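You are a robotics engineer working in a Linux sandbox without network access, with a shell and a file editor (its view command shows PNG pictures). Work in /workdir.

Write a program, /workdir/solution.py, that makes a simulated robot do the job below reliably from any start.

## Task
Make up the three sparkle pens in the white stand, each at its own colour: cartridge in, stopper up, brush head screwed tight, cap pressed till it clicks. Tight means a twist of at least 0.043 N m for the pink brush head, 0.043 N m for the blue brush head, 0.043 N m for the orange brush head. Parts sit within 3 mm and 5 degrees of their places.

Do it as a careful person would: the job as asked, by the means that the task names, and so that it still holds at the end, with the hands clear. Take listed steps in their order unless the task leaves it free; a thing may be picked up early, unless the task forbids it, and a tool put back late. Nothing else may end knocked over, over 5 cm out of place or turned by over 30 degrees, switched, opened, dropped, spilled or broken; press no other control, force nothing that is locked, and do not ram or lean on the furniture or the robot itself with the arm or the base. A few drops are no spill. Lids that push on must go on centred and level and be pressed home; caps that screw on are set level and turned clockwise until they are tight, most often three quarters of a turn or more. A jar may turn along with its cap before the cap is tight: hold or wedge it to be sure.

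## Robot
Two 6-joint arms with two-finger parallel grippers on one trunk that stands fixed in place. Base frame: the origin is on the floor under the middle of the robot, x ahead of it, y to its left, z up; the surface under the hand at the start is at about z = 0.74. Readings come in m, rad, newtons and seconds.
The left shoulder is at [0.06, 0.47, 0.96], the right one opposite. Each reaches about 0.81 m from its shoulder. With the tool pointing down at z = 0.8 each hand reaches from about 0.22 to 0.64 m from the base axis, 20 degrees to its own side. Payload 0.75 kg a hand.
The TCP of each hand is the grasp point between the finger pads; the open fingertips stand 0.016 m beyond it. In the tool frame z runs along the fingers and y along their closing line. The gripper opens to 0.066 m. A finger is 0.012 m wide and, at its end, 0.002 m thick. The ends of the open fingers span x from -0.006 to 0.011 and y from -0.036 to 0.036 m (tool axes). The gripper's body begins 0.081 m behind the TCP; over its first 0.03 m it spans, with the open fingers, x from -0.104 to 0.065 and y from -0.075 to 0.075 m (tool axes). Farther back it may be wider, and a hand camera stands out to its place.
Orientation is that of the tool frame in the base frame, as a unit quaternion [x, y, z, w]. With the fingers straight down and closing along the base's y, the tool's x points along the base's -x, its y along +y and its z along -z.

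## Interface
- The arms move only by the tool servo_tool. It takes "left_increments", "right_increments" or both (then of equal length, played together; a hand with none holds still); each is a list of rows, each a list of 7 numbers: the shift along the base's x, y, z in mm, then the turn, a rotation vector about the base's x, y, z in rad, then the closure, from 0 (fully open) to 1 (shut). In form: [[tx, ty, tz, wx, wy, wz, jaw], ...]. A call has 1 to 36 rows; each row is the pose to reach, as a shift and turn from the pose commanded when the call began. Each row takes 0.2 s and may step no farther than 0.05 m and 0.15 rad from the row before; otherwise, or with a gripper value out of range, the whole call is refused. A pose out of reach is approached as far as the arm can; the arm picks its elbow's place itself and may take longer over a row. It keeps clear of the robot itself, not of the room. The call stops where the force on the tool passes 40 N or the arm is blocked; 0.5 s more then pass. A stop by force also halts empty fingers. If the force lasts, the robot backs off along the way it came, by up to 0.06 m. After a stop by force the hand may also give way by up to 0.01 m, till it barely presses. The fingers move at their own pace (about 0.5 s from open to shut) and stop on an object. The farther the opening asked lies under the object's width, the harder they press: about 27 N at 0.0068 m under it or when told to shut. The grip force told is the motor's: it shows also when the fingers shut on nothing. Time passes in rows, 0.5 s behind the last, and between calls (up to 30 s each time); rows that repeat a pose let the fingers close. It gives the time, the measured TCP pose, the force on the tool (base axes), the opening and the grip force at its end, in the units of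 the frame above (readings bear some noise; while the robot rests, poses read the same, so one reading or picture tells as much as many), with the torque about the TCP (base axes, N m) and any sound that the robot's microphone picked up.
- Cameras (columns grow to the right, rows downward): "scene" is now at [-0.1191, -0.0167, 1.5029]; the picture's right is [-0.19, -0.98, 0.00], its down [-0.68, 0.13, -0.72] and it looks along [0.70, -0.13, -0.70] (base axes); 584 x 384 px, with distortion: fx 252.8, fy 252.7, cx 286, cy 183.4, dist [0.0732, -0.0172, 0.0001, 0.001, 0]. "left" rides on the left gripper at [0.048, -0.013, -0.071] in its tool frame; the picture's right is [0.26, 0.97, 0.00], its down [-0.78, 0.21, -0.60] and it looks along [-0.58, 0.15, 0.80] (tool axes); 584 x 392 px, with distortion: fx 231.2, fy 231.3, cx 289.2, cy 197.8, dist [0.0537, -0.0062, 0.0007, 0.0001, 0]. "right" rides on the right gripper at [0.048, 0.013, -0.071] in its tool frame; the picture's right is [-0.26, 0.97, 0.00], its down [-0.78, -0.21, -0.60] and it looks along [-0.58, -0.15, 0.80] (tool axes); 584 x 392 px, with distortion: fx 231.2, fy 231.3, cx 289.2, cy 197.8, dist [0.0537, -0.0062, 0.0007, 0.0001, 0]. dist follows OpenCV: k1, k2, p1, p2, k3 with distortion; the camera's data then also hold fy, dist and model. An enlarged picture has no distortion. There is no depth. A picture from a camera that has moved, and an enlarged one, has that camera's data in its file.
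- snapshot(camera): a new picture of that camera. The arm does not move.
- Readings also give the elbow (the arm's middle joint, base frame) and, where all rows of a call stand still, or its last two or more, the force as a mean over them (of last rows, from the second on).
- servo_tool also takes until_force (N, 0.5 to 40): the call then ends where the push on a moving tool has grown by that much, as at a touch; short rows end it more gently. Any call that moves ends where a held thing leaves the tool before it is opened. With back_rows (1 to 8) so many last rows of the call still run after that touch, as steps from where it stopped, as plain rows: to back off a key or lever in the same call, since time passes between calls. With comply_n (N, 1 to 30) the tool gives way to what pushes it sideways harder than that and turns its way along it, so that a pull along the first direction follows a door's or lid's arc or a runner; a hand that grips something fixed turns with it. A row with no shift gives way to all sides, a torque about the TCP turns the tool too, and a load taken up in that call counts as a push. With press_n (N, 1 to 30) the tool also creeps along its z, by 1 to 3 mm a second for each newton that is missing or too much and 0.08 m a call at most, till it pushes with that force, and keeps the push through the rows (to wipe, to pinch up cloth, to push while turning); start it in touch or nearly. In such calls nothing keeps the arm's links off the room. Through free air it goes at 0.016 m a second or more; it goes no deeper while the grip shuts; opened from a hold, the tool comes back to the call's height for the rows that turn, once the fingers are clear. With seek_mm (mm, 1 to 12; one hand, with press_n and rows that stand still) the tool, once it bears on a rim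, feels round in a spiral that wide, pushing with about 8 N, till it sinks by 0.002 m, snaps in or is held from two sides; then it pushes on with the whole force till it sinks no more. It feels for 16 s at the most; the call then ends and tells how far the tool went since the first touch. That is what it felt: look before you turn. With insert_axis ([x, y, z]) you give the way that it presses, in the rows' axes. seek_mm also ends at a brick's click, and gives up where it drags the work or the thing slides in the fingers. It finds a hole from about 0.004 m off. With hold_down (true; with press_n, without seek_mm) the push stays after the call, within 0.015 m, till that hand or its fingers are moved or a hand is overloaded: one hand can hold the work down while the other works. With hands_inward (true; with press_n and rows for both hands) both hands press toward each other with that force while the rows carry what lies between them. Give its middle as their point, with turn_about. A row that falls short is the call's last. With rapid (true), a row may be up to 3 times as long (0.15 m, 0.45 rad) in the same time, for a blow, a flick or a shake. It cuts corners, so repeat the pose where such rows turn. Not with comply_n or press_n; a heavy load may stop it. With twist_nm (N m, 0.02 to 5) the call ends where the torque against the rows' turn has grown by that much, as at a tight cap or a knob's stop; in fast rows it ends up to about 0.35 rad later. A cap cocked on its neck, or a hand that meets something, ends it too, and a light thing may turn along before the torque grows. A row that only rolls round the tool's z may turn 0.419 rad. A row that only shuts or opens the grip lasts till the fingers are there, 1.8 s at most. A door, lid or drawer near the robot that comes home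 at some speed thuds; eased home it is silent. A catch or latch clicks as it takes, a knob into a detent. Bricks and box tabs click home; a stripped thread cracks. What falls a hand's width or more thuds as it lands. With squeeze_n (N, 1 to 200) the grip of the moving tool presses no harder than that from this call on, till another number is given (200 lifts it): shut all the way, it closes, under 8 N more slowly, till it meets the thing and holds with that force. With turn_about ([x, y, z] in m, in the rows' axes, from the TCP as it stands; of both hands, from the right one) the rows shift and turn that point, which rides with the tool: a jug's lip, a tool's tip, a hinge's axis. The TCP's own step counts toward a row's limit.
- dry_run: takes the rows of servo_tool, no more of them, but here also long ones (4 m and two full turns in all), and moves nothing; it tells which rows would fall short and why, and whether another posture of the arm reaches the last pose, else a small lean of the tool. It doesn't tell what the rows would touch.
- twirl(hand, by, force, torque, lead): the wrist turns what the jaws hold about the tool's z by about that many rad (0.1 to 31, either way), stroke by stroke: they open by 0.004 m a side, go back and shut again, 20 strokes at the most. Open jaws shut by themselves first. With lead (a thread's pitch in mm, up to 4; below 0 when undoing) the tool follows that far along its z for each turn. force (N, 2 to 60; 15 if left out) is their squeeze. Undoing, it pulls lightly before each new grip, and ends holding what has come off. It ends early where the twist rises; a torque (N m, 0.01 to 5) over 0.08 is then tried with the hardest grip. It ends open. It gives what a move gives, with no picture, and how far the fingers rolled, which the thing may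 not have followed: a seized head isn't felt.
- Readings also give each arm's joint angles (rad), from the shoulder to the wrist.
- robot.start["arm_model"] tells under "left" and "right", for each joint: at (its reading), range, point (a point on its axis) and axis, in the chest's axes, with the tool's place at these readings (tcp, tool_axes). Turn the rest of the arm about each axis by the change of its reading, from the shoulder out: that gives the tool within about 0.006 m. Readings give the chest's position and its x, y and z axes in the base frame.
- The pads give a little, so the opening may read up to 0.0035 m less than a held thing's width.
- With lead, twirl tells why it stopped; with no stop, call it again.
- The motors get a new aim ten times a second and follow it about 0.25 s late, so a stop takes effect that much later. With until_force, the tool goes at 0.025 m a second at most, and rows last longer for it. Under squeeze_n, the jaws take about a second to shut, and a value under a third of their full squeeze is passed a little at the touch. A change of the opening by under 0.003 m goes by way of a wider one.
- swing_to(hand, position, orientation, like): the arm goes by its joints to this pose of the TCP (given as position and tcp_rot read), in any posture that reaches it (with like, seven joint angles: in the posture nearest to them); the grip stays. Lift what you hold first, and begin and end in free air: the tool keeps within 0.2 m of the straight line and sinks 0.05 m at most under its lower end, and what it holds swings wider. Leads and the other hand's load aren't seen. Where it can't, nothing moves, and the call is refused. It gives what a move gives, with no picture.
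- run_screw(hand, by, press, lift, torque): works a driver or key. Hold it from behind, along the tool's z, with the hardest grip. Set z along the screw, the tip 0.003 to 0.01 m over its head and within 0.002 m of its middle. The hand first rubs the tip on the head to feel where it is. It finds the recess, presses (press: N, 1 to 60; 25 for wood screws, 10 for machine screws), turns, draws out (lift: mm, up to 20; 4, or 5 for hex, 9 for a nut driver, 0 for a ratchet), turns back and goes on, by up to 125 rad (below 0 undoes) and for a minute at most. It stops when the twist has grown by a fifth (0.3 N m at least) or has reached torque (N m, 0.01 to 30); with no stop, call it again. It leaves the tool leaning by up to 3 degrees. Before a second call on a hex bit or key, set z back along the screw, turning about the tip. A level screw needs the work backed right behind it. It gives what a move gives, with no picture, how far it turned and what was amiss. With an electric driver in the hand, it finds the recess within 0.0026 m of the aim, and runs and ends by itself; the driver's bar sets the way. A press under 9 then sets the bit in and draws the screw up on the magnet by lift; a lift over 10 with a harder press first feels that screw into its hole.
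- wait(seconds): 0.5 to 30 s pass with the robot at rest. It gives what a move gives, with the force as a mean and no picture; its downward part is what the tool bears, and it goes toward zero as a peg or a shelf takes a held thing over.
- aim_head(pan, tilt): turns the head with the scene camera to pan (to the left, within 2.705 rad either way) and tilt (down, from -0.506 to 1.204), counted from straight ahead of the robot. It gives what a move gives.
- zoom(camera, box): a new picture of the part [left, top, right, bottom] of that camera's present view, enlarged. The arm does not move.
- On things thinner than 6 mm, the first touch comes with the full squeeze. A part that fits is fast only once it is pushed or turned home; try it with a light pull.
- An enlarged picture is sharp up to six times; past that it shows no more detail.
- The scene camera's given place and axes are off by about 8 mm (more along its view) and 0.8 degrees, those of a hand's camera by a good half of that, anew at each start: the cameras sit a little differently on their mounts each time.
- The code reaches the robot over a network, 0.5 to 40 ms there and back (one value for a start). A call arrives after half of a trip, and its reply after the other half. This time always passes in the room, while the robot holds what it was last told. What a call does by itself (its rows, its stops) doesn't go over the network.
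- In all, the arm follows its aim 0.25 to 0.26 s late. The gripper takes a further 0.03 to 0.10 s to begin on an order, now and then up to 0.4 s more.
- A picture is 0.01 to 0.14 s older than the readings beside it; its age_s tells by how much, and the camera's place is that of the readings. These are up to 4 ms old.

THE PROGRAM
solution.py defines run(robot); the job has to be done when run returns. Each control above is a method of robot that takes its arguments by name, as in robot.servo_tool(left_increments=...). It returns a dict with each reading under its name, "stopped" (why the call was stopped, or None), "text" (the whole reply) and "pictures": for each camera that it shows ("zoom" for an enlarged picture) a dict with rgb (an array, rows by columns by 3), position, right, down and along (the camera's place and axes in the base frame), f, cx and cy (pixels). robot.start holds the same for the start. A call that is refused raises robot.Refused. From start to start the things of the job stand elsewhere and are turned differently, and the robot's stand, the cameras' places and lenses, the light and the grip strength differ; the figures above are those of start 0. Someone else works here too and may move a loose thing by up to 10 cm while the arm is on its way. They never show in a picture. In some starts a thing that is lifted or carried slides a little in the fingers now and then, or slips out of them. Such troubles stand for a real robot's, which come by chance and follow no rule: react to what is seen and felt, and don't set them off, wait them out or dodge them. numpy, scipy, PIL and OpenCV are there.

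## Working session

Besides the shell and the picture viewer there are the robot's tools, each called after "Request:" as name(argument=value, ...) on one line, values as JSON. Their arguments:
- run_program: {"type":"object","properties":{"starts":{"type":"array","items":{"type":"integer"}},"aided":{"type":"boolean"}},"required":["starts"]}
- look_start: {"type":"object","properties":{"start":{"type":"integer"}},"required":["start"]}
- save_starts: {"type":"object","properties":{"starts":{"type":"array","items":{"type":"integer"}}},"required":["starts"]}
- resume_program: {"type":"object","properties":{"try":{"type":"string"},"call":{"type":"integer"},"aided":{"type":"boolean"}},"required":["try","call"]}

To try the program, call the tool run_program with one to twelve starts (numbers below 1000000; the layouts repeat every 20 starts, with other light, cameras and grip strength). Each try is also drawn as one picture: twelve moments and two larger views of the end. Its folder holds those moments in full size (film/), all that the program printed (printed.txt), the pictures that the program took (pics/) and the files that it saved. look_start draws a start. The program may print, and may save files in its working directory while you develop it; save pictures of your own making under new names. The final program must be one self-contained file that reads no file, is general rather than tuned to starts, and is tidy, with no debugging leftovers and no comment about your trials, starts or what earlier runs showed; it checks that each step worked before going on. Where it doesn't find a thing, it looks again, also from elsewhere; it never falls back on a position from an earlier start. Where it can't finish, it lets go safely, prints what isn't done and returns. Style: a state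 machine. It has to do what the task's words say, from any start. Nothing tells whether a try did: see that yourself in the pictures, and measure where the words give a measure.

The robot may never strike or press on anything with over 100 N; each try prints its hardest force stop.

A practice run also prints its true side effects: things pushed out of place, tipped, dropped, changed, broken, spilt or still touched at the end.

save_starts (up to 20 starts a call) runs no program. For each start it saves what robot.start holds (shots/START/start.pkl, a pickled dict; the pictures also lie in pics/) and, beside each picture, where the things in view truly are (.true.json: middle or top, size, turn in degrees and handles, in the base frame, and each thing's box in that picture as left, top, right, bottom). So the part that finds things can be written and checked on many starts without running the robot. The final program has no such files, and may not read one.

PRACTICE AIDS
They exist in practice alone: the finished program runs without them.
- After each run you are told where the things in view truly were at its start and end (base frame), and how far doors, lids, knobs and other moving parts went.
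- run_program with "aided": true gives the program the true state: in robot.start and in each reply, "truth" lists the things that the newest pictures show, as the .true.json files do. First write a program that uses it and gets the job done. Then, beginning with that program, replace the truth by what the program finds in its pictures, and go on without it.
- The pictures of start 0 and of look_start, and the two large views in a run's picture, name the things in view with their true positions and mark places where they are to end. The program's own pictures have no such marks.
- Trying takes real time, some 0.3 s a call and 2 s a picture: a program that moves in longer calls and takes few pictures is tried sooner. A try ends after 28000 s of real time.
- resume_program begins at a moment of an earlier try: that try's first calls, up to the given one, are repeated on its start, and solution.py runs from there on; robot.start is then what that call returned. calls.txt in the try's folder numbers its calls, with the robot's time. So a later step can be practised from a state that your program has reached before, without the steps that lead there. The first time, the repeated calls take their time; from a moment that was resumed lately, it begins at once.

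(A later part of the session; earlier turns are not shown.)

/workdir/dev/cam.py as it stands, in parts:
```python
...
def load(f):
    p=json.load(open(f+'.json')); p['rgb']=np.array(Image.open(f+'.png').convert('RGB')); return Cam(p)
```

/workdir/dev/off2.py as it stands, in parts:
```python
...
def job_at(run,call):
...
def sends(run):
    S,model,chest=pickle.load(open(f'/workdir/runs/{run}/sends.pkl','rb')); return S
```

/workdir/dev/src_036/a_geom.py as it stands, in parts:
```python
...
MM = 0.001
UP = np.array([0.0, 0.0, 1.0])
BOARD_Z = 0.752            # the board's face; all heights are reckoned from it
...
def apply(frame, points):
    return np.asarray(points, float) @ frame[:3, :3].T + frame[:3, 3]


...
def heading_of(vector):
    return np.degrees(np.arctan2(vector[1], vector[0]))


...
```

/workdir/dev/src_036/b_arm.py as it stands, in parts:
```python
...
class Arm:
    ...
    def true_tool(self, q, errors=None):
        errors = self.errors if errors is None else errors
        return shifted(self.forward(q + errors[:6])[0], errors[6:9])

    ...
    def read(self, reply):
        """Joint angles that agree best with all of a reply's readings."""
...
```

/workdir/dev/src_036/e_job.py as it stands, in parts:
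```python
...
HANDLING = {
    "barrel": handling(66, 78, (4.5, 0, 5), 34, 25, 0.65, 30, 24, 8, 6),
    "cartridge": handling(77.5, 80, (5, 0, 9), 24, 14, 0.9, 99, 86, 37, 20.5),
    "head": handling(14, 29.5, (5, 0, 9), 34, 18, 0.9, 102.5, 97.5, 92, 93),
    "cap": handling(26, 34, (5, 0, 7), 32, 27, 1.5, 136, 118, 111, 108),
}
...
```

```bash
cd /workdir && cat src/b_arm.py src/d_room.py
```

```text
# ---------------------------------------------------------------- the arms

JOINTS = [0, 1, 3, 4, 5, 6]                                      # the readings that belong to real joints
SLACK = np.array([4.3, 9.5, 7.5, 1.0, 2.5, 4.3]) * 1e-3          # the lag that friction surely gives each joint, rad
OPENING = 66 * MM


class Arm:
    """One arm. It learns from the grid how its hand truly lies, and moves it by true poses."""

    # Spread of the unknowns: joint zeros, the arm's foot, the camera's shift and turn on its mount.
    PRIOR = np.r_[np.radians([1.5, 1, 1, 3, 3, 5]), [15 * MM] * 3, [4 * MM] * 3, np.radians([0.4] * 3)]

    def __init__(self, robot, side):
        self.robot, self.side = robot, side
        model, chest = robot.start["arm_model"][side], np.array(robot.start["chest position"])
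        self.axes = unit(np.array(model["axis"])[JOINTS])
        self.points = np.array(model["point"])[JOINTS] + chest
        self.zero = np.array(model["at"])[JOINTS]
        self.limits = np.array(model["range"])[JOINTS]
        self.home = pose(np.array(model["tool_axes"]).T, model["tcp"] + chest)
        self.mount = inverse(self.home) @ View(robot.start["pictures"][side]).told
        self.errors, self.sightings = np.zeros(15), []
        self.load = np.zeros(6)
        self.jaw, self.carried = 0.0, None
        self.sign = 1 if side == "left" else -1
        self.read(robot.start)

    # kinematics

    def forward(self, q):
        """The tool's pose as the motors tell it, and its Jacobian."""
        rotation, shift, axes, points = np.eye(3), np.zeros(3), [], []
        for axis, point, angle in zip(self.axes, self.points, q - self.zero):
            axes.append(rotation @ axis)
            points.append(rotation @ point + shift)
            rotation = rotation @ turn(axis * angle)
            shift = points[-1] - rotation @ point
        frame = np.r_[np.c_[rotation, shift], [[0, 0, 0, 1]]] @ self.home
        return frame, np.r_[np.cross(axes, frame[:3, 3] - np.array(points)).T, np.array(axes).T]

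    def solve(self, target, q):
        """The joint angles near q that the motors would tell as target."""
        for _ in range(30):
            frame, jacobian = self.forward(q)
            error = gap(target, frame)
            if np.abs(error).max() < 1e-5:
                break
            step = np.linalg.solve(jacobian.T @ jacobian + 1e-6 * np.eye(6), jacobian.T @ error)
            q = q + step * min(1, 0.4 / np.abs(step).max())
        return q

    def posture(self, target):
        """The joint angles for a true pose, elbow up and wrist bent. None where it is not well within reach."""
        motion = shifted(target, -self.errors[6:9]) @ inverse(self.home)
        shoulder, elbow, wrist = self.points[[1, 2, 4]]
        upper, fore, reach = elbow - shoulder, wrist - elbow, apply(motion, wrist) - shoulder
        cosine = (reach @ reach - upper @ upper - fore @ fore) / (2 * np.linalg.norm(upper) * np.linalg.norm(fore))
        if not -0.8 < cosine < 0.95:
            return None
        a, d = self.axes, np.zeros(6)
        d[0] = angle_about(a[0], upper + fore, reach)
        d[2] = np.arccos(cosine) - angle_about(a[2], upper, fore)
        d[1] = angle_about(a[1], upper + turn(a[2] * d[2]) @ fore, turn(-a[0] * d[0]) @ reach)
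        rest = (turn(a[0] * d[0]) @ turn(a[1] * d[1]) @ turn(a[2] * d[2])).T @ motion[:3, :3]
        d[4] = np.arccos(np.clip(a[3] @ rest @ a[5], -1, 1)) - angle_about(a[4], a[3], a[5])
        d[3] = angle_about(a[3], turn(a[4] * d[4]) @ a[5], rest @ a[5])
        d[5] = angle_about(a[5], a[4], (turn(a[3] * d[3]) @ turn(a[4] * d[4])).T @ rest @ a[4])
        q = (self.zero + d - self.errors[:6] + np.pi) % (2 * np.pi) - np.pi
        inside = (q > self.limits[:, 0] + 0.12) & (q < self.limits[:, 1] - 0.12)
        return q if inside.all() and q[4] > 0.3 else None

    def true_tool(self, q, errors=None):
        errors = self.errors if errors is None else errors
        return shifted(self.forward(q + errors[:6])[0], errors[6:9])

    def true_mount(self, errors=None):
        return moved(self.mount, (self.errors if errors is None else errors)[9:])

    def joints_for(self, target, q):
        return self.solve(shifted(target, -self.errors[6:9]), q + self.errors[:6]) - self.errors[:6]

    @property
    def tool(self):
        return self.true_tool(self.q)

    def calibrate(self, q, camera, weight):
        """Take in one sighting of the hand camera's true pose."""
        blur = np.diag([(0.2 * MM) ** 2] * 3 + [1e-3 ** 2] * 3)
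        root = np.linalg.cholesky(np.linalg.inv(np.linalg.inv(weight + np.eye(6)) + blur)).T
        self.sightings.append((q, camera, root))
        used = self.sightings[:6] + self.sightings[6:][-14:]

        def misfit(errors):
            mount = self.true_mount(errors)
            return np.array([root @ gap(seen, self.true_tool(q, errors) @ mount) for q, seen, root in used])

        for _ in range(3 if len(used) < 6 else 1):
            base = misfit(self.errors)
            slope = np.stack([(misfit(self.errors + 1e-5 * e) - base) / 1e-5 for e in np.eye(15)], -1)
            trust = 1 / (1 + (base ** 2).mean(1) / 9) if len(used) > 5 else np.ones(len(used))
            normal = np.einsum("n,nki,nkj->ij", trust, slope, slope) + np.diag(self.PRIOR ** -2.0)
            pull = np.einsum("n,nki,nk->i", trust, slope, base) + self.errors / self.PRIOR ** 2
            self.errors = self.errors - np.linalg.solve(normal, pull)

    def glance(self, board):
        """A picture from the hand's camera, posed by the joints alone."""
        self.send([np.zeros(6)])
        view = View(self.robot.snapshot(camera=self.side)["pictures"][self.side])
        view.frame = self.tool @ self.true_mount()
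        view.balance(board)
        return view

    def look(self, board, points=None):
        """A picture posed with the help of the grid; an enlarged one round the points where some are given."""
        wide = self.glance(board)
        fit = fit_grid(wide, board, False)
        if fit and np.linalg.norm(fit[0][:3, 3] - wide.eye) < 6 * MM:
            self.calibrate(self.q, *fit)
            reckoned, weight = self.tool @ self.true_mount(), fit[1] / 4
            firmness = np.diag(np.repeat([0.7 * MM, 3e-3], 3) ** -2.0)
            wide.frame = moved(reckoned, np.linalg.solve(weight + firmness, weight @ gap(fit[0], reckoned)))
        if points is None:
            return wide
        pixels, limit = wide.project(points), np.array(wide.rgb.shape[1::-1])
        size = limit * np.clip((np.ptp(pixels, axis=0) / limit).max(), 0.17, 0.9)
        corner = np.clip((pixels.min(0) + pixels.max(0) - size) / 2, 0, limit - size)
        return wide.enlarged(self.robot, self.side, (*corner, *(corner + size)))

    # readings and motion

    def read(self, reply):
        """Joint angles that agree best with all of a reply's readings."""
        side = self.side
        q = np.array(reply[side + "_joint angles"])[JOINTS]
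        frame, jacobian = self.forward(q)
        told = pose(Rotation.from_quat(reply[side + "_tcp_rot"]).as_matrix(), reply[side + "_position"])
        sharpness = 1 / np.array([6e-5] * 3 + [8e-4] * 3)
        slope = jacobian * sharpness[:, None]
        self.q = q + np.linalg.solve(slope.T @ slope + np.eye(6) / 6e-4 ** 2, slope.T @ (gap(told, frame) * sharpness))
        self.width = reply[side + "_grip_width"]
        self.reply = reply

    def send(self, steps, **options):
        """Play rows of shift and turn, and keep track of how far each joint's friction is taken up."""
        before = self.q
        frame = self.forward(before)[0]
        rows = [[*map(float, step[:3] / MM), *map(float, step[3:]), float(self.jaw)] for step in steps]
        self.read(self.robot.servo_tool(**{self.side + "_increments": rows}, **options))
        asked = self.solve(moved(frame, steps[-1]), self.q) - before
        made = self.q - before
        self.load = np.clip(self.load + asked - made, -1.2 * SLACK, 1.2 * SLACK)
        slid = (np.abs(made) > 2.5e-3) & (made * asked > 0)
        self.load[slid] = (np.sign(made) * 1.2 * SLACK)[slid]
        if self.carried and self.width < 3 * MM:
            self.carried = None
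            raise Trouble("the part is not in the fingers")
        if self.reply["stopped"]:
            self.load = np.zeros(6)
            raise Trouble(f"the {self.side} arm was stopped: {self.reply['stopped']}")
        return self.reply

    def travel(self, targets, pace=35 * MM):
        """Go through the true poses by straight lines, leading each joint by its friction."""
        q, lead, way = self.q, self.load, []
        for start, target in zip([self.tool] + targets, targets):
            leg = gap(target, start)
            count = int(max(np.linalg.norm(leg[:3]) / pace, np.linalg.norm(leg[3:]) / 0.1)) + 1
            for k in range(1, count + 1):
                last, q = q, self.joints_for(moved(start, leg * k / count), q)
                lead = np.clip(lead + 2 * (q - last), -SLACK, SLACK)
                way.append(self.forward(q + lead - self.load)[0])
        way.append(way[-1])
        origin = self.forward(self.q)[0]
        for first in range(0, len(way), 34):
            batch = way[first:first + 34]
            self.send([gap(frame, origin) for frame in batch])
            origin = batch[-1]

    def nudge(self, shift, in_tool, spin=np.zeros(3), pace=4 * MM, **options):
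        """Shift a point of the tool a little, asking for as much more as friction will swallow."""
        frame, jacobian = self.forward(self.q)
        to_point = jacobian[:3] + np.cross(jacobian[3:].T, frame[:3, :3] @ in_tool).T
        to_joints = np.linalg.inv(jacobian)
        load = np.clip(self.load, -SLACK, SLACK) + to_joints[:, 3:] @ spin
        ask = np.array(shift, float)
        for _ in range(60):
            pushed = load + to_joints[:, :3] @ ask
            miss = shift - to_point @ (pushed - np.clip(pushed, -SLACK, SLACK))
            ask += 0.7 * miss * (np.linalg.norm(miss) > 0.15 * MM)
        count = int(max(np.linalg.norm(shift) / pace, np.linalg.norm(spin) / 0.04)) + 1
        rows = [np.r_[ask + shift * (k / count - 1), spin * k / count] for k in range(1, count + 1)]
        return self.send(rows, **options)

    def miss(self, target, in_tool):
        return apply(target, in_tool) - apply(self.tool, in_tool)

    def settle(self, target, in_tool, within=0.5 * MM, height=1.5 * MM, angle=0.014, tries=12):
        """Bring a point of the tool to where it lies in the target pose."""
        for k in range(tries):
            miss, spin = self.miss(target, in_tool), gap(target, self.tool)[3:]
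            level = np.linalg.norm(spin) < angle or k > tries / 2
            if level and np.linalg.norm(miss[:2]) < within and abs(miss[2]) < height:
                return True
            if 0 < miss[2] < height:
                miss[2] = 0
            self.nudge(0.85 * miss, in_tool, spin * (not level))
        return False

    def lower(self, target, in_tool, step=4 * MM, give=7 * MM, steer=1.0):
        """Sink to the target in even steps, keeping plumb over it. False where something bears the tool first."""
        outward = unit(self.tool[:2, 3] - self.points[0, :2])
        gain = steer * (1.2 * np.eye(2) - 0.55 * np.outer(outward, outward))       # the arm answers best outward
        unanswered, free_force = -8 * MM, np.inf           # at first the joints' friction may swallow that much
        while True:
            miss = self.miss(target, in_tool)
            if miss[2] > -0.8 * MM:
                return True
            sink = max(1.2 * MM, -miss[2] / max(1, round(-miss[2] / step)))
            force = self.nudge(np.r_[gain @ miss[:2], -sink], in_tool)[self.side + "_force"][2]
            sunk = self.miss(target, in_tool)[2] - miss[2]
            unanswered += sink - 2 * max(sunk, 0)
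            if sunk > sink / 2:
                unanswered, free_force = 0, force
            if unanswered > give or force > min(free_force + 7, 20):
                self.send([np.r_[UP * 4 * MM, 0, 0, 0]])
                return False

    def twist(self):
        """The torque that holds the fingers back from a clockwise turn, with the wrist's own friction."""
        torques = [self.send([np.zeros(6)])[self.side + "_torque"] for _ in range(4)]
        return -np.mean(torques, axis=0) @ self.tool[:3, 2]

    def set_jaws(self, width, **options):
        self.jaw = float(np.clip(1 - width / OPENING, 0, 1))
        self.send([np.zeros(6)] * 2, **options)


# ---------------------------------------------------------------- keeping clear

DECK_EDGE, DECK_Z = 0.195, 0.84        # the robot's own deck
# The hand as another hand must see it: balls in the tool's frame.
HAND_BALLS = np.array([(5, 0, -5, 42), (5, 0, -45, 58), (5, 48, -85, 48), (5, -48, -85, 48), (-65, 0, -105, 52),
                       (35, 0, -90, 45), (0, 0, -150, 55), (0, 0, -200, 55)]) * MM


@lru_cache(maxsize=None)
def hand_blocks(opening):
    """Half the hand (y > 0) at that opening in mm, as convex blocks: their corners and their faces."""
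    finger = [(x, opening / 2 + y, z) for z, xs, ys in ((17, (-1, 10.5), (0, 2)), (-40, (-24, 38), (0, 17.5)),
                                                        (-60, (-24, 38), (0, 22))) for x in xs for y in ys]
    boxes = [((-25, 37), (-1, 75), (-110, -58)), ((0, 65), (-1, 30), (-111, -70)),
             ((-104, 0), (-1, 35), (-135, -81)), ((-45, 45), (-1, 45), (-230, -110))]
    blocks = [np.array(corners, float) * MM for corners in [finger] + [list(product(*box)) for box in boxes]]
    corners = np.concatenate(blocks)
    return np.r_[corners, corners * [1, -1, 1]], [np.unique(ConvexHull(b).equations.round(6), axis=0) for b in blocks]


class Carried(NamedTuple):
    shape: Shape
    held: np.ndarray            # the part's pose in the tool's frame


class Surroundings:
    """What one hand has to keep clear of: the floor and a cloud of balls."""

    def __init__(self, board, balls):
        self.board, self.balls = board, balls

    def above_floor(self, points):
        return points[:, 2] - np.where(points[:, 0] < DECK_EDGE, DECK_Z, floor_under(self.board, points))

    def clearance(self, tool, opening, carried=None):
        corners, blocks = hand_blocks(round(opening / MM))
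        least = (self.above_floor(apply(tool, corners)) + 10 * MM * (corners[:, 2] > 0)).min()
        balls = self.balls[np.linalg.norm(self.balls[:, :3] - tool[:3, 3] + 0.08 * tool[:3, 2], axis=1) < 0.23]
        local = (balls[:, :3] - tool[:3, 3]) @ tool[:3, :3]
        local[:, 1] = np.abs(local[:, 1])
        for faces in blocks:
            least = ((local @ faces[:, :3].T + faces[:, 3]).max(1) - balls[:, 3]).min(initial=least)
        if carried:
            part = carried.shape.balls(tool @ carried.held)
            least = min(least, (self.above_floor(part[:, :3]) - part[:, 3]).min())
            least = (cdist(part[:, :3], balls[:, :3]) - part[:, 3:] - balls[:, 3]).min(initial=least)
        return least

    def merit(self, arm, tools, opening, enough=14 * MM):
        """How well the arm takes all these poses: clear of things, not stretched, its wrist little twisted."""
        postures = [arm.posture(tool) for tool in tools]
        if any(q is None for q in postures):
            return -np.inf
        clear = min(self.clearance(tool, opening) for tool in tools)
        if clear < enough / 10:
            return -np.inf
        strain = max(5 * ramp(q[2], 1.0, 0.5) ** 2 + 4 * ramp(q[4], 0.6, 0.3) + abs(q[3]) + 0.5 * abs(q[5])
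                     for q in postures)
        return 15 * np.sqrt(min(clear / enough, 1)) - strain

    def in_sight(self, eye, point):
        line = point + np.linspace(25 * MM / np.linalg.norm(eye - point), 0.8, 20)[:, None] * (eye - point)
        return (cdist(line, self.balls[:, :3]) - self.balls[:, 3]).min() > 8 * MM

    def route(self, arm, target):
        """Poses that lead the hand and what it carries to the target, as low as is safe."""
        opening = max(arm.width, (1 - arm.jaw) * OPENING)

        def clearance(tools):
            return min(self.clearance(tool, opening, arm.carried) for tool in tools)

        def raised(tool, lift):
            inward = unit((arm.points[1] - tool[:3, 3]) * [1, 1, 0])
            plumb = arm.posture(shifted(tool, lift * UP))
            return arm.posture(shifted(tool, lift * (UP + 0.6 * inward))) if plumb is None else plumb

        needed, best = min(25 * MM, clearance([arm.tool, target]) - 1 * MM), (2 * MM, None)
        for up, down in sorted(product((0, 0.04, 0.08, 0.13, 0.19), repeat=2), key=sum):
            stops = [arm.q, raised(arm.tool, up) if up else arm.q, raised(target, down), arm.posture(target)]
            if any(q is None for q in stops):
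                continue
            tools = [arm.true_tool(q) for a, b in zip(stops, stops[1:])
                     for q in np.linspace(a, b, int(np.ceil(np.abs(b - a).max() / 0.06)) + 1)[1:]] + [target]
            clear = clearance(tools)
            if clear >= needed:
                return tools
            best = max(best, (clear, tools), key=lambda option: option[0])
        if best[1] is None:
            raise Trouble(f"the {arm.side} hand has no clear way")
        return best[1]


def camera_on(arm, point, heading, elevation, distance):
    """The tool's pose that has its camera see the point clear of the fingers, looking toward heading."""
    way = tool_pose(point, heading, 90 - elevation)[:3, 2]
    return tool_pose(point - distance * way, heading, 72 - elevation, arm.mount[:3, 3])


def best_of(options):
    """The (merit, ...) with the highest merit; None where none is feasible."""
    best = max(options, key=lambda option: option[0], default=(-np.inf,))
    return best if np.isfinite(best[0]) else None
```

```bash
cd /workdir && grep -v "stock\|pano\|stops so far" runs/036_start111/log.txt | grep -n "orange', 'head'" | head -20; grep -v "stock\|pano\|stops so far" runs/036_start111/log.txt | awk '/choose_grasp \(.orange., .head/{f=1} f{print; n++} n>150{exit}'
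```

```text
381:[1104 t=1424 r=1509] choose_grasp ('orange', 'head')
383:[1104 t=1424 r=1509] approach ('orange', 'head')
386:[1110 t=1438 r=1519] pick ('orange', 'head')
391:[1122 t=1451 r=1528] align ('orange', 'head')
396:[1133 t=1468 r=1547] insert ('orange', 'head')
399:[1147 t=1482 r=1558] inspect ('orange', 'head')
403:[1153 t=1484 r=1564] screw ('orange', 'head')
413:[1175 t=1525 r=1592] recover ('orange', 'head')
414:[1177 t=1528 r=1594] survey ('orange', 'head')
416:[1179 t=1537 r=1599] inspect ('orange', 'head')
422:[1188 t=1552 r=1611] recover ('orange', 'head')
423:[1188 t=1552 r=1611] survey ('orange', 'head')
425:[1203 t=1563 r=1627] search ('orange', 'head')
426:[1209 t=1575 r=1634] examine ('orange', 'head')
431:[1219 t=1595 r=1649] choose_grasp ('orange', 'head')
433:[1219 t=1595 r=1649] recover ('orange', 'head')
434:[1221 t=1601 r=1651] survey ('orange', 'head')
436:[1235 t=1607 r=1665] examine ('orange', 'head')
441:[1244 t=1624 r=1676] choose_grasp ('orange', 'head')
443:[1244 t=1624 r=1676] recover ('orange', 'head')
[1104 t=1424 r=1509] choose_grasp ('orange', 'head')
   plan 28.5 right h0 t30 -> h45 t30 aside=False open34 goal [484.4  16.9 844. ] ax[0. 0.] h44.9
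[1104 t=1424 r=1509] approach ('orange', 'head')
   fit#49 refine [ 552.7 -129.9  752. ] ax[0.1 0.2] h-0.0 d[-0.5 -0.2  0. ] share 0.70 len 69
   truth {'centre': [0.558, -0.126, 0.776], 'yaw': -121.0, 'tilt': 0, 'foot_top_z': [0.752, 0.8]}
[1110 t=1438 r=1519] pick ('orange', 'head')
   settle True n2 miss[ 0.2 -1.   0.6] rot[ 0.6 -0.2 -0.3]
   lower True n4 miss[ 0.3 -0.1 -0.2] F[1.3, 1.8, 1.9]
   settle True n0 miss[ 0.3 -0.1 -0.2] rot[-0.3  0.7 -0.4]
   shut 17.5 17.3N
[1122 t=1451 r=1528] align ('orange', 'head')
   watch 2 h-75 t30 0.28
   settle True n2 miss[-1.2  0.3  0.4] rot[0.3 0.  0.1]
   fit#50 measure_place [485.1  17.1 758.1] ax[-0.3 -0.1] h58.3 d[ 0.3  0.2 -0. ] share 0.69 len 116
   fit#51 measure_hold [486.1  17.6 882.7] ax[0.7 0.3] h44.8 d[0.8 0.7 3.2] share 0.57 len 87
[1133 t=1468 r=1547] insert ('orange', 'head')
   lower True n9 miss[-0.5 -0.  -0.5] F[0.0, 1.0, 2.4]
   lower True n3 miss[-0.1  0.  -0.7] F[1.4, 0.9, 2.9]
[1147 t=1482 r=1558] inspect ('orange', 'head')
   watch 2 h-75 t30 0.27
   fit#52 measure_seat [484.8  17.5 844.9] ax[0.2 0.1] h44.7 d[ 0.1  0.5 -0.1] share 0.68 len 136
   truth {'centre': [0.49, 0.021, 0.869], 'yaw': -77.0, 'tilt': 0, 'foot_top_z': [0.845, 0.893]}
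[1153 t=1484 r=1564] screw ('orange', 'head')
   strokes right h90 t35 h0 t35
   settle True n2 miss[ 0.1 -0.1 -1.8] rot[ 0.2 -0.1 -0.4]
   lower True n7 miss[ 1.2 -1.2  0.5] F[-0.6, 0.0, 1.2]
   settle True n1 miss[-0.6  0.4  1.1] rot[-0.5  0.4 -0.6]
   settle True n0 miss[-0.6  0.4  1.1] rot[-0.5  0.4 -0.6]
   shut 17.5 15.0N
   settle True n3 miss[-0.7  0.  -1.6] rot[-0.3  0.7  0.2]
   shut 6.4 24.2N
   EXC Trouble('the fingers did not close on it')
[1175 t=1525 r=1592] recover ('orange', 'head')
[1177 t=1528 r=1594] survey ('orange', 'head')
   truth {'centre': [0.629, 0.046, 0.749], 'yaw': 177.0, 'tilt': 90, 'foot_top_z': [0.739, 0.76]}
[1179 t=1537 r=1599] inspect ('orange', 'head')
   watch 2 h45 t30 0.18
   watch 2 h-45 t30 0.28
   fit#53 measure_seat [484.7  16.8 840.2] ax[-0.2 -0. ] h44.7 d[ 0.1 -0.2 -4.3] share 0.12 len 23
   fit#54 measure_seat [484.8  16.8 840.1] ax[-0.1 -0.1] h44.7 d[ 0.1 -0.2 -4.4] share 0.12 len 23
   EXC Trouble('it is not in its place')
[1188 t=1552 r=1611] recover ('orange', 'head')
[1188 t=1552 r=1611] survey ('orange', 'head')
   truth {'centre': [0.629, 0.046, 0.749], 'yaw': 177.0, 'tilt': 90, 'foot_top_z': [0.739, 0.76]}
[1203 t=1563 r=1627] search ('orange', 'head')
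[1209 t=1575 r=1634] examine ('orange', 'head')
   fit#55 refine [622.8  18.  749.4] ax[ 4.  57.2] h86.0 d[-2.3  0.1  0.2] share 0.74 len 157
   fit#56 refine [623.1  18.  749.2] ax[ 3.3 57.2] h86.7 d[-2.9 -0.3 -0.1] share 0.74 len 150
   fit#57 refine [622.9  18.  749.4] ax[ 4.1 57.1] h85.9 d[-3.  -0.8  0.2] share 0.74 len 157
   truth {'centre': [0.629, 0.046, 0.749], 'yaw': 177.0, 'tilt': 90, 'foot_top_z': [0.739, 0.76]}
[1219 t=1595 r=1649] choose_grasp ('orange', 'head')
   EXC Trouble('neither hand can take it')
[1219 t=1595 r=1649] recover ('orange', 'head')
[1221 t=1601 r=1651] survey ('orange', 'head')
   truth {'centre': [0.629, 0.046, 0.749], 'yaw': 177.0, 'tilt': 90, 'foot_top_z': [0.739, 0.76]}
[1235 t=1607 r=1665] examine ('orange', 'head')
   fit#58 refine [622.8  18.1 749.4] ax[ 4.2 57.1] h85.8 d[-1.9  0.4  0.2] share 0.74 len 156
   fit#59 refine [623.   18.1 749.2] ax[ 3.2 57.2] h86.8 d[-2.7 -0.3 -0.1] share 0.75 len 151
   fit#60 refine [623.   18.1 749.2] ax[ 3.2 57.2] h86.8 d[-2.6 -0.8 -0. ] share 0.75 len 151
   truth {'centre': [0.629, 0.046, 0.749], 'yaw': 177.0, 'tilt': 90, 'foot_top_z': [0.739, 0.76]}
[1244 t=1624 r=1676] choose_grasp ('orange', 'head')
   EXC Trouble('neither hand can take it')
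[1244 t=1624 r=1676] recover ('orange', 'head')
[1246 t=1629 r=1678] survey ('orange', 'head')
   truth {'centre': [0.629, 0.046, 0.749], 'yaw': 177.0, 'tilt': 90, 'foot_top_z': [0.739, 0.76]}
[1260 t=1635 r=1690] examine ('orange', 'head')
   fit#61 refine [623.   18.  749.3] ax[ 3.4 57.2] h86.6 d[-1.6  0.3  0. ] share 0.75 len 152
   fit#62 refine [623.   18.1 749.2] ax[ 3.3 57.2] h86.7 d[-2.8 -0.4 -0. ] share 0.76 len 152
   fit#63 refine [622.7  18.1 749.6] ax[ 4.2 57.1] h85.8 d[-1.3 -0.1  0.3] share 0.75 len 157
   truth {'centre': [0.629, 0.046, 0.749], 'yaw': 177.0, 'tilt': 90, 'foot_top_z': [0.739, 0.76]}
[1269 t=1652 r=1702] choose_grasp ('orange', 'head')
   EXC Trouble('neither hand can take it')
[1269 t=1652 r=1702] recover ('orange', 'head')
[1271 t=1657 r=1704] survey ('orange', 'head')
   truth {'centre': [0.629, 0.046, 0.749], 'yaw': 177.0, 'tilt': 90, 'foot_top_z': [0.739, 0.76]}
[1285 t=1663 r=1716] search ('orange', 'head')
[1291 t=1675 r=1722] examine ('orange', 'head')
   fit#64 refine [622.7  18.  749.5] ax[ 4.6 57.1] h85.4 d[ 2.5 -0.2  0.3] share 0.73 len 154
   fit#65 refine [623.   18.1 749.2] ax[ 3.4 57.2] h86.6 d[-2.  -0.4 -0. ] share 0.73 len 149
   fit#66 refine [623.   18.1 749.2] ax[ 3.3 57.2] h86.7 d[-2.9 -0.9 -0. ] share 0.73 len 149
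   truth {'centre': [0.629, 0.046, 0.749], 'yaw': 177.0, 'tilt': 90, 'foot_top_z': [0.739, 0.76]}
[1301 t=1696 r=1737] choose_grasp ('orange', 'head')
   EXC Trouble('neither hand can take it')
[1301 t=1696 r=1737] recover ('orange', 'head')
[1303 t=1701 r=1739] survey ('orange', 'head')
   truth {'centre': [0.629, 0.046, 0.749], 'yaw': 177.0, 'tilt': 90, 'foot_top_z': [0.739, 0.76]}
[1317 t=1708 r=1755] examine ('orange', 'head')
   fit#67 refine [622.8  18.1 749.4] ax[ 3.7 57.2] h86.3 d[-1.8  0.4  0.2] share 0.72 len 151
   fit#68 refine [622.7  18.1 749.5] ax[ 3.7 57.2] h86.3 d[ 1.3 -0.6  0.3] share 0.72 len 151
   fit#69 refine [622.7  18.1 749.6] ax[ 4.  57.2] h86.0 d[ 4.  -0.3  0.3] share 0.72 len 151
   truth {'centre': [0.629, 0.046, 0.749], 'yaw': 177.0, 'tilt': 90, 'foot_top_z': [0.739, 0.76]}
[1326 t=1725 r=1769] choose_grasp ('orange', 'head')
   EXC Trouble('neither hand can take it')
[1326 t=1725 r=1769] recover ('orange', 'head')
[1328 t=1730 r=1771] survey ('orange', 'head')
   truth {'centre': [0.629, 0.046, 0.749], 'yaw': 177.0, 'tilt': 90, 'foot_top_z': [0.739, 0.76]}
[1342 t=1736 r=1787] examine ('orange', 'head')
   fit#70 refine [622.7  18.1 749.5] ax[ 3.7 57.2] h86.3 d[-1.9  0.4  0.2] share 0.74 len 153
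   fit#71 refine [622.6  18.2 749.6] ax[ 3.8 57.2] h86.2 d[ 1.  -0.5  0.3] share 0.74 len 153
   fit#72 refine [622.6  18.1 749.6] ax[ 4.  57.1] h86.0 d[ 3.7 -0.3  0.4] share 0.73 len 153
   truth {'centre': [0.629, 0.046, 0.749], 'yaw': 177.0, 'tilt': 90, 'foot_top_z': [0.739, 0.76]}
[1351 t=1754 r=1802] choose_grasp ('orange', 'head')
   EXC Trouble('neither hand can take it')
[1351 t=1754 r=1802] recover ('orange', 'head')
[1353 t=1759 r=1805] survey ('orange', 'head')
   truth {'centre': [0.34, -0.117, 0.77], 'yaw': 15.0, 'tilt': 0, 'foot_top_z': [0.752, 0.788]}
[1367 t=1765 r=1817] choose_grasp ('pink', 'cap')
   plan 29.5 left h-60 t30 -> h-45 t30 aside=False open32 goal [485.2 116.9 863. ] ax[0. 0.] h14.9
[1367 t=1765 r=1817] approach ('pink', 'cap')
   fit#73 refine [ 334.6 -120.8  752. ] ax[ 0.1 -0. ] h0.0 d[-0.1 -0.1  0. ] share 0.94 len 87
   truth {'centre': [0.34, -0.117, 0.77], 'yaw': 15.0, 'tilt': 0, 'foot_top_z': [0.752, 0.788]}
[1373 t=1779 r=1826] pick ('pink', 'cap')
   settle True n4 miss[0.1 0.4 2. ] rot[ 0.1 -0.4  0.5]
   lower True n3 miss[-0.5 -0.5 -0.3] F[-5.0, 6.8, 1.8]
   settle True n0 miss[-0.5 -0.5 -0.3] rot[ 0.3 -0.4  0.6]
   shut 15.4 26.6N
[1386 t=1792 r=1837] align ('pink', 'cap')
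   watch 2 h60 t41 0.27
   settle True n2 miss[-1.2 -0.9  0.5] rot[-0.4 -0.4 -0.4]
   fit#74 measure_place [485.  116.9 839.7] ax[0.1 0.1] h-75.5 d[-0.1  0.   0. ] share 0.64 len 103
   fit#75 measure_hold [485.8 118.4 912.7] ax[ 0.8 -1.1] h15.2 d[-0.3  1.   0.2] share 0.79 len 129
[1396 t=1806 r=1852] insert ('pink', 'cap')
   lower True n6 miss[ 0.3 -0.5  0.2] F[0.8, 0.4, 1.8]
   lower True n7 miss[ 1.1  0.8 -0.2] F[0.5, 0.1, 1.6]
   lower True n1 miss[0.6 0.8 0.7] F[-0.3, -0.4, 2.1]
[1410 t=1818 r=1864] press ('pink', 'cap')
   !! left ['heard: snap']
[1418 t=1826 r=1872] inspect ('pink', 'cap')
   watch 2 h60 t41 0.28
   fit#76 measure_seat [485.  117.  860.1] ax[-0.5  0.2] h14.7 d[-0.  -0.   0.1] share 0.77 len 147
   truth {'centre': [0.49, 0.12, 0.878], 'yaw': 31.0, 'tilt': 0, 'foot_top_z': [0.86, 0.896]}
[1424 t=1828 r=1879] survey ('pink', 'cap')
   truth {'centre': [0.391, -0.163, 0.77], 'yaw': 113.0, 'tilt': 0, 'foot_top_z': [0.752, 0.788]}
[1439 t=1839 r=1896] choose_grasp ('blue', 'cap')
   plan 26.1 right h-75 t40 -> h45 t40 aside=False open32 goal [484.6  66.8 863. ] ax[0. 0.] h119.9
[1439 t=1839 r=1898] approach ('blue', 'cap')
   fit#77 refine [ 385.9 -166.9  752. ] ax[0.  0.1] h-0.0 d[ 0.  -0.1 -0. ] share 0.91 len 88
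   truth {'centre': [0.391, -0.163, 0.77], 'yaw': 113.0, 'tilt': 0, 'foot_top_z': [0.752, 0.788]}
[1446 t=1856 r=1910] pick ('blue', 'cap')
   settle True n1 miss[0.4 0.3 1.1] rot[-0.1  0.4  0.3]
   lower True n5 miss[ 0.  -0.2  0.2] F[-4.9, -5.2, 1.4]
   settle True n0 miss[ 0.  -0.2  0.2] rot[-0.4  0.6  0. ]
   shut 15.6 26.2N
[1458 t=1869 r=1919] align ('blue', 'cap')
   watch 2 h-75 t30 0.27
   settle True n1 miss[ 0.5 -0.2  0.3] rot[-0.  -0.1  0.2]
   fit#78 measure_place [485.   67.2 839.6] ax[ 0.3 -0. ] h44.4 d[ 0.5  0.3 -0. ] share 0.57 len 88
   fit#79 measure_hold [484.5  67.1 914.4] ax[-0.3 -0.2] h119.6 d[0.4 0.2 1.4] share 0.70 len 117
[1469 t=1890 r=1942] insert ('blue', 'cap')
   lower True n7 miss[0.3 0.1 0.1] F[4.7, 6.3, 1.2]
   lower True n9 miss[-0.2  0.2 -0.3] F[-0.2, 0.5, 2.3]
```

```bash
cd /workdir && ls runs/036_start111 runs/036_start111/* | head -60; sed -n 1150,1180p runs/036_start111/calls.txt | cut -c1-260; cat dev/log.py
```

```text
runs/036_start111/calls.txt
runs/036_start111/checks.pkl
runs/036_start111/film.png
runs/036_start111/fits.pkl
runs/036_start111/log.txt
runs/036_start111/printed.txt
runs/036_start111/sends.pkl
runs/036_start111/solution.py

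runs/036_start111:
calls.txt
checks.pkl
film
film.png
fits.pkl
log.txt
pics
printed.txt
sends.pkl
solution.py

runs/036_start111/film:
00_0s.png
01_49s.png
02_155s.png
03_235s.png
04_440s.png
05_635s.png
06_846s.png
07_1041s.png
08_1359s.png
09_1607s.png
10_1765s.png
11_1931s.png

runs/036_start111/pics:
000_left.json
000_left.png
000_right.json
000_right.png
000_scene.json
000_scene.png
008_scene.json
008_scene.png
009_zoom.json
009_zoom.png
010_zoom.json
010_zoom.png
011_zoom.json
011_zoom.png
012_zoom.json
012_zoom.png
013_zoom.json
013_zoom.png
014_zoom.json
014_zoom.png
015_zoom.json
015_zoom.png
016_zoom.json
016_zoom.png
1150 1483.3 s zoom
1151 1484.1 s servo_tool
1152 1484.2 s snapshot
1153 1484.5 s zoom
1154 1491.6 s servo_tool
1155 1492.8 s servo_tool
1156 1498.2 s servo_tool
1157 1499.2 s servo_tool
1158 1500.1 s servo_tool
1159 1500.9 s servo_tool
1160 1501.9 s servo_tool
1161 1502.8 s servo_tool
1162 1503.8 s servo_tool
1163 1504.7 s servo_tool
1164 1505.7 s servo_tool
1165 1506.6 s servo_tool
1166 1507.4 s servo_tool
1167 1508.2 s servo_tool
1168 1510.4 s servo_tool
1169 1514.8 s servo_tool
1170 1516.0 s servo_tool
1171 1520.4 s servo_tool
1172 1521.2 s servo_tool
1173 1522.5 s servo_tool
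1174 1523.4 s servo_tool
1175 1525.3 s servo_tool
1176 1526.5 s servo_tool
1177 1528.5 s servo_tool
1178 1529.7 s servo_tool
1179 1537.1 s servo_tool
1180 1543.8 s servo_tool


# ================= dev harness (not part of the final program)
import pickle,time,traceback
np.set_printoptions(suppress=True,precision=1,linewidth=200)
LOG=open('log.txt','w'); SHOTS=[]; JOB=[None]; T0=time.time(); TRUTH=[]
def log(*a): print(*a,file=LOG,flush=True)
def clock(): return max(a.reply['clock'] for a in JOB[0].arms)
def brief(f): return f"{(f[:3,3]/MM).round(1)} ax{np.degrees(f[:2,2]).round(1)} h{heading_of(f[:3,0] if not is_lying(f) else f[:3,2]):.1f}"
_fit=fit_outline
def fit_outline(views,pieces,frame,spread,pivot=None):
    r=_fit(views,pieces,frame,spread,pivot)
    import sys; who=sys._getframe(1).f_code.co_name
    for v in views:
        if not hasattr(v,'no'):
            v.no=len(SHOTS); d={k:x for k,x in v.__dict__.items() if k!='paints'}; d['rgb']=cv2.imencode('.png',v.rgb)[1]; SHOTS.append(d)
    FITS.append(dict(who=who,views=[v.no for v in views],pieces=pieces,frame=frame,spread=spread,pivot=pivot,fit=tuple(r),part=JOB[0].part))
    log(f'   fit#{len(FITS)-1} {who} {brief(r.frame)} d{((r.frame-frame)[:3,3]/MM).round(1)} share {r.share:.2f} len {r.support/MM:.0f}')
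    return r
FITS=[]
def _wrap(cls,name,after):
    f=getattr(cls,name)
    def g(self,*a,**k):
        n=CALLS[0]; r=f(self,*a,**k); after(self,r,CALLS[0]-n,*a,**k); return r
    setattr(cls,name,g)
CALLS=[0]
def _sent(self,r,n,steps,**k):
    extra=[l for l in r['text'].split('\n') if not l.startswith(('left','right','chest','head pan','clock'))]
    if extra: log('   !!',self.side,extra)
    if VERB: log('      ',self.side[0],len(steps),(steps[-1][:3]/MM).round(1),(self.tool[:3,3]/MM).round(1),r[self.side+'_force'],r[self.side+'_torque'],self.width)
VERB=False
_wrap(Arm,'send',_sent)
SENDS=[]; _send=Arm.send
def send(self,steps,**k):
    import sys; d=dict(side=self.side,q=self.q,load=self.load.copy(),steps=np.array(steps),jaw=self.jaw,state=STATE[0],call=CALLS[0]+BASE[0]+1,who=[sys._getframe(i).f_code.co_name for i in (1,2)],carried=bool(self.carried),errors=self.errors)
    if d['who'][0]=='nudge': L=sys._getframe(1).f_locals; d['shift']=L['shift']; d['point']=L['in_tool']; d['spin']=L['spin']
    try: return _send(self,steps,**k)
    finally: d.update(q2=self.q,reply={k:x for k,x in self.reply.items() if k.startswith(self.side) or k=='clock'}); SENDS.append(d)
Arm.send=send
_wrap(Arm,'settle',lambda s,r,n,t,p,**k: log(f'   settle {r} n{n} miss{(s.miss(t,p)/MM).round(1)} rot{np.degrees(gap(t,s.tool)[3:]).round(1)}'))
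_wrap(Arm,'lower',lambda s,r,n,t,p,**k: log(f'   lower {r} n{n} miss{(s.miss(t,p)/MM).round(1)} F{s.reply[s.side+"_force"]}'))
_wrap(Arm,'set_jaws',lambda s,r,n,w,**k: w==0 and log(f'   shut {s.width/MM:.1f} {s.reply[s.side+"_finger_force"]}N'))
def tl(t): return f"h{heading_of(np.cross(t[:3,1],UP)):.0f} t{np.degrees(np.arccos(-t[2,2]))*np.sign(np.cross(t[:3,1],UP)@t[:3,2]):.0f}"
_wrap(Arm,'twist',lambda s,r,n: log(f'   twist {r:.3f} turned {JOB[0].turned} w{s.width/MM:.1f} at{(apply(s.tool,HANDLING["head"].point)[:2]-JOB[0].place()[:2])/MM} z{(apply(s.tool,HANDLING["head"].point)[2]-BOARD_Z)/MM:.1f}',[round(-np.array(d['reply'][s.side+'_torque'])@s.tool[:3,2],2) for d in SENDS[-4:]]))
_wrap(Job,'plan_strokes',lambda s,r,n,c: log('   strokes',r[0].side,tl(r[1][0]),tl(r[1][-1])))
_wrap(Job,'watch',lambda s,r,n,w,t,p: log('   watch',len(r),tl(r[-1].tool),f'{np.linalg.norm(apply(r[-1].tool,r[-1].mount[:3,3])-p):.2f}'))
_wrap(Job,'take_stock',lambda s,r,n,v: log('   stock',True,brief(s.stand),' '.join(f"{c[0]}{k[:3]}({f[0,3]/MM:.0f},{f[1,3]/MM:.0f}{'L%.0f'%heading_of(f[:3,2]) if is_lying(f) else ''})" for (c,k),f in s.loose.items()),len(s.fixtures)))
_wrap(Job,'find_stand',lambda s,r,n,v: r or log('   STAND NOT SEEN'))
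_stock=Job.take_stock
def take_stock(self,view):
    r=_stock(self,view); d={k:x for k,x in view.__dict__.items() if k!='paints'}; d['rgb']=cv2.imencode('.jpg',view.rgb,[cv2.IMWRITE_JPEG_QUALITY,95])[1]; SHOTS.append(d); log('   pano shot',len(SHOTS)-1); return r
Job.take_stock=take_stock
class Proxy:
    def __init__(s,r): s.r=r; s.Refused=r.Refused; s.start=r.start
    def __getattr__(s,n):
        f=getattr(s.r,n)
        def g(**k):
            CALLS[0]+=1; r=f(**k)
            if r.get('truth'): TRUTH[:]=r['truth']
            return r
        return g
STATE=['']
def _state(name):
    f=getattr(Job,name)
    def g(self):
        STATE[0]=name
        rb=self.robot; self.robot=None
        for a in self.arms: a.robot=None
        st=dict(self.__dict__,arms=[dict(a.__dict__,carried=a.carried and a.carried.held) for a in self.arms],plan=self.plan and tuple(self.plan._replace(arm=self.plan.arm.side,grip=tuple(self.plan.grip))))
        CHECKS[CALLS[0]+BASE[0]]=pickle.dumps((name,st)); self.robot=rb
        for a in self.arms: a.robot=rb
        log(f'[{CALLS[0]+BASE[0]} t={clock():.0f} r={time.time()-T0:.0f}] {name} {self.part}')
        try: r=f(self)
        except Exception as e: log('   EXC',repr(e)); raise
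        if name=='choose_grasp': p=self.plan; log(f'   plan {p.merit:.1f} {p.arm.side} {tl(p.grip.tool)} -> {tl(p.goal@inverse(self.loose[self.part])@p.grip.tool)} aside={p.aside} open{p.grip.opening/MM:.0f} goal {brief(p.goal)}')
        if name in('inspect','survey','examine','approach'): truth(self)
        if name=='calibrate': [log('   cal',len(a.sightings),np.degrees(a.errors[:6]),a.errors[6:12]/MM) for a in self.arms]
        if STOP and STOP(self,name): return None
        return r
    setattr(Job,name,g)
DROPS=set(); _go=Job.go
def go(self,arm,target):
    if arm.carried and STATE[0]=='align' and self.part in DROPS:
        DROPS.discard(self.part); route=self.surroundings([self.other(arm).tool]).route(arm,target)
        frac=np.random.default_rng(int(abs(arm.tool[0,3])*1e7)).uniform(0.05,0.7)
        arm.travel(route[:max(1,int(len(route)*frac))]); log('   DROP at',brief(arm.tool@arm.carried.held))
        c=arm.carried; arm.carried=None; arm.set_jaws(arm.width+8*MM); arm.send([np.zeros(6)]*3); arm.carried=c; arm.set_jaws(0)
    _go(self,arm,target)
Job.go=go
def truth(self):
    for t in TRUTH:
        if self.part and t['name'].startswith(self.part[0]) and t['name'].endswith(self.part[1]): log('   truth',{k:x for k,x in t.items() if k not in('box','size','name')})
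CHECKS={}; BASE=[0]; STOP=None; RESUME=None
for _n in 'clear_view find_board calibrate survey search examine choose_grasp approach pick put_aside align insert press screw inspect recover replan'.split(): _state(_n)
def run(robot):
    robot=Proxy(robot)
    if RESUME:
        name,st=pickle.loads(pickle.load(open(f'/workdir/runs/{RESUME[0]}/checks.pkl','rb'))[RESUME[1]]); BASE[0]=RESUME[1]
        job=Job.__new__(Job); job.__dict__.update(st); job.robot=robot; arms=[]
        for d in st['arms']:
            a=Arm.__new__(Arm); a.__dict__.update(d); a.robot=robot; a.carried=None if d['carried'] is None else Carried(SHAPES[job.part[1]],d['carried']); arms.append(a)
        job.arms=arms; job.failures=Counter(job.failures); [job.__dict__.setdefault(k,x) for k,x in dict(turned=0,felt_home=False,dice=np.random.default_rng(0)).items()]
        if job.plan: job.plan=Plan(*job.plan); job.plan=job.plan._replace(arm=arms[job.plan.arm=='right'],grip=Grip(*job.plan.grip))
        first=getattr(job,name); job.clear_view=first
    else: job=Job(robot)
    JOB[0]=job
    try: job.run()
    finally:
        pickle.dump((SHOTS,FITS),open('fits.pkl','wb')); pickle.dump((SENDS,robot.start.get('arm_model'),robot.start.get('chest position')),open('sends.pkl','wb')); pickle.dump(CHECKS,open('checks.pkl','wb')); log('end',clock(),time.time()-T0)
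```

```bash
cd /workdir && cat dev/off2.py dev/t31.py | head -90; cat > dev/t33.py <<'EOF'
import sys
exec(open('dev/off2.py').read())
run,c0,c1=sys.argv[1],int(sys.argv[2]),int(sys.argv[3])
import pickle
S,_,_=pickle.load(open(f'runs/{run}/sends.pkl','rb'))
ch=pickle.load(open(f'runs/{run}/checks.pkl','rb'))
k=max(c for c in ch if c<=c0)
job=job_at(run,k)
if isinstance(job,tuple): job=job[0]
np.set_printoptions(suppress=True,precision=1,linewidth=220)
place=job.place()
for d in S:
    if c0<=d['call']<=c1:
        arm=job.arms[d['side']=='right']
        t=arm.true_tool(d['q2'],d['errors'])
        p=apply(t,HANDLING['head'].point)
        r=d['reply']; s=d['side']
        print(d['call'],d['who'],len(d['steps']),'jaw%.2f'%d['jaw'],'at',(p-np.r_[place[:2],BOARD_Z])/MM,'h%.0f'%heading_of(np.cross(t[:3,1],UP)),'roll%.1f'%np.degrees(t[2,1]),'w%.1f'%(r[s+'_grip_width']/MM),r[s+'_finger_force'],r[s+'_force'],r[s+'_torque'],'t%.1f'%r['clock'])
EOF
python3 dev/t33.py 036_start111 1154 1178
```

```text
exec(open('/workdir/dev/off.py').read())
exec(open('/workdir/src/e_job.py').read())
def pic(path):
    J=json.load(open(path[:-4]+'.json')); J['rgb']=np.array(Image.open(path).convert('RGB')); return J
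class Replay:
    def __init__(s,run,first):
        s.files=sorted(glob.glob(f'/workdir/runs/{run}/pics/*.png')); s.k=[i for i,f in enumerate(s.files) if int(os.path.basename(f)[:-4].split('_')[0])>=first][0]
    def nxt(s):
        f=s.files[s.k]; s.k+=1; return pic(f)
    def snapshot(s,camera): return dict(pictures={camera:s.nxt()})
    def zoom(s,camera,box): return dict(pictures=dict(zoom=s.nxt()))
def job_at(run,call):
    name,st=pickle.loads(pickle.load(open(f'/workdir/runs/{run}/checks.pkl','rb'))[call])
    job=Job.__new__(Job); job.__dict__.update(st); arms=[]
    for d in st['arms']:
        a=Arm.__new__(Arm); a.__dict__.update(d); a.carried=None if d['carried'] is None else Carried(SHAPES[job.part[1]],d['carried']); arms.append(a)
    job.arms=arms
    if job.plan:
        p=job.plan
        if len(p)==6: p=(p[0],p[1],(p[2],p[3],0.03,0.009),p[4],p[5])
        job.plan=Plan(*p); job.plan=job.plan._replace(arm=arms[job.plan.arm=='right'],grip=Grip(*p[2]))
    return job
def fits(run):
    S,F=pickle.load(open(f'/workdir/runs/{run}/fits.pkl','rb')); V=[]
    for d in S:
        v=View.__new__(View); v.__dict__.update(d); v.rgb=cv2.imdecode(d['rgb'],1); v.paints={}; V.append(v)
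    return V,F
def sends(run):
    S,model,chest=pickle.load(open(f'/workdir/runs/{run}/sends.pkl','rb')); return S
exec(open('/workdir/dev/off2.py').read())
run,c0,c1=sys.argv[1],int(sys.argv[2]),int(sys.argv[3])
job=job_at(run,c0); frame=job.loose[job.part]; print(frame[:3,3],heading_of(frame[:3,2]))
room=Surroundings(job.board,job.shape.balls(frame)); room.above_floor=lambda p: np.ones(len(p))
for d in sends(run):
    if c0<d['call']<=c1:
        arm=job.arms[d['side']=='right']; f0=arm.forward(d['q'])[0]; q=d['q']; out=[]
        for s in d['steps']:
            q=arm.solve(moved(f0,s),q); t=arm.true_tool(q); out.append((room.clearance(t,0.066),t[:3,3]))
        k=int(np.argmin([o[0] for o in out]))
        print(d['call'],d['side'],d['who'],len(out),f'clear {out[k][0]/MM:.0f} at row {k}',(out[k][1]/MM).round(),'end',(arm.true_tool(d['q2'])[:3,3]/MM).round(),d['reply']['clock'],d['reply'][d['side']+'_elbow'])
1154 ['travel', 'go'] 29 jaw0.00 at [-191.1  539.5  326.4] h10 roll0.4 w66.2 0.1 [2.9, 0.8, 1.0] [-0.03, -0.04, -0.06] t1491.6
1155 ['set_jaws', 'g'] 2 jaw0.39 at [-15.6 -14.6 151.8] h45 roll-0.3 w39.4 0.0 [1.2, 1.3, -1.5] [0.06, -0.05, 0.05] t1492.8
1156 ['travel', 'go'] 24 jaw0.39 at [  1.3 -20.8 157.5] h90 roll2.2 w39.4 0.0 [-8.9, -6.7, -0.6] [-0.02, -0.03, -0.07] t1498.2
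1157 ['travel', 'reach_round'] 2 jaw0.39 at [ -3.6   3.8 143.2] h91 roll-0.0 w39.4 0.1 [-9.6, -7.5, -0.5] [0.05, -0.01, 0.02] t1499.2
1158 ['nudge', 'settle'] 2 jaw0.39 at [  3.1  -2.5 142.2] h90 roll-0.2 w39.4 0.1 [3.5, 2.7, 1.5] [-0.01, -0.03, -0.02] t1500.1
1159 ['nudge', 'settle'] 1 jaw0.39 at [ -0.1   0.1 144.3] h90 roll0.1 w39.4 0.1 [-7.8, -5.8, -0.4] [0.06, -0.06, -0.01] t1500.9
1160 ['nudge', 'lower'] 2 jaw0.39 at [ -0.9   0.3 135.2] h91 roll-0.1 w39.4 0.1 [3.2, 3.4, 1.0] [-0.14, 0.05, 0.0] t1501.9
1161 ['nudge', 'lower'] 2 jaw0.39 at [  1.   -0.9 129.7] h91 roll-0.4 w39.4 0.1 [1.9, 1.7, 2.8] [-0.11, 0.05, 0.0] t1502.8
1162 ['nudge', 'lower'] 2 jaw0.39 at [ -1.2  -0.3 120.1] h90 roll-0.3 w39.4 0.0 [2.8, 2.1, 1.5] [-0.09, 0.08, 0.0] t1503.8
1163 ['nudge', 'lower'] 2 jaw0.39 at [ -0.   -0.5 117.2] h91 roll0.2 w39.4 0.1 [-9.4, -7.3, -0.3] [0.0, 0.01, -0.11] t1504.7
1164 ['nudge', 'lower'] 2 jaw0.39 at [  0.9  -0.8 107.9] h90 roll-0.2 w39.4 0.1 [3.4, 2.7, 2.2] [-0.05, 0.05, -0.01] t1505.7
1165 ['nudge', 'lower'] 2 jaw0.39 at [ -0.4   1.1 105. ] h90 roll-0.4 w39.4 0.1 [1.5, 0.5, 2.0] [-0.13, 0.08, 0.03] t1506.6
1166 ['nudge', 'lower'] 1 jaw0.39 at [ -1.2   1.2 101. ] h91 roll-0.4 w39.4 0.0 [-0.6, 0.0, 1.2] [-0.06, 0.03, 0.03] t1507.4
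1167 ['nudge', 'settle'] 1 jaw0.39 at [  0.6  -0.4 100.4] h91 roll-0.4 w39.4 0.1 [-0.3, -0.4, 1.5] [-0.03, 0.02, -0.06] t1508.2
1168 ['set_jaws', 'g'] 2 jaw1.00 at [-0.5 -4.1 93.9] h91 roll0.1 w17.5 15.0 [-7.1, -5.8, 0.3] [0.06, -0.03, 0.0] t1510.4
1169 ['travel', 'screw'] 19 jaw1.00 at [ -1.    4.6 108.3] h-0 roll-1.7 w17.5 15.1 [-7.8, -12.1, 0.2] [0.03, 0.06, 0.12] t1514.8
1170 ['set_jaws', 'g'] 2 jaw0.39 at [ -0.4   4.6 108.8] h-1 roll-1.9 w40.4 0.1 [-4.9, -9.7, 0.1] [0.02, -0.05, -0.01] t1516.0
1171 ['travel', 'screw'] 19 jaw0.39 at [ 0.7 -0.3 99.6] h90 roll2.2 w40.4 0.1 [-9.0, -7.1, 0.7] [-0.04, -0.06, -0.07] t1520.4
1172 ['nudge', 'settle'] 1 jaw0.39 at [-0.2  0.4 83.7] h90 roll1.3 w40.4 0.0 [10.0, 10.0, -1.7] [0.02, 0.15, -0.02] t1521.2
1173 ['nudge', 'settle'] 4 jaw0.39 at [-0.2  0.6 97.8] h90 roll1.6 w40.4 0.0 [-0.6, -0.1, -3.7] [0.08, -0.05, 0.04] t1522.5
1174 ['nudge', 'settle'] 1 jaw0.39 at [  0.7  -0.  103.1] h90 roll-0.7 w40.4 0.0 [10.2, 9.5, -1.3] [-0.07, 0.05, -0.01] t1523.4
1175 ['set_jaws', 'g'] 2 jaw1.00 at [ -1.6   1.1 104.3] h90 roll-0.8 w6.4 24.2 [3.9, 4.3, 0.2] [-0.09, 0.11, 0.03] t1525.3
1176 ['set_jaws', 'g'] 2 jaw0.48 at [ -1.6   1.1 104.6] h90 roll-0.9 w34.6 0.0 [2.9, 1.8, -2.0] [-0.02, 0.04, 0.0] t1526.5
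1177 ['travel', 'let_go'] 7 jaw0.48 at [  2.  -18.8 157.2] h90 roll-0.5 w34.6 0.1 [8.4, 7.8, -0.2] [0.05, 0.01, -0.05] t1528.5
1178 ['travel', 'go'] 3 jaw0.00 at [-188.4  542.1  317.4] h10 roll0.0 w66.2 0.0 [0.8, -1.7, 1.1] [-0.01, 0.08, 0.05] t1529.7
```

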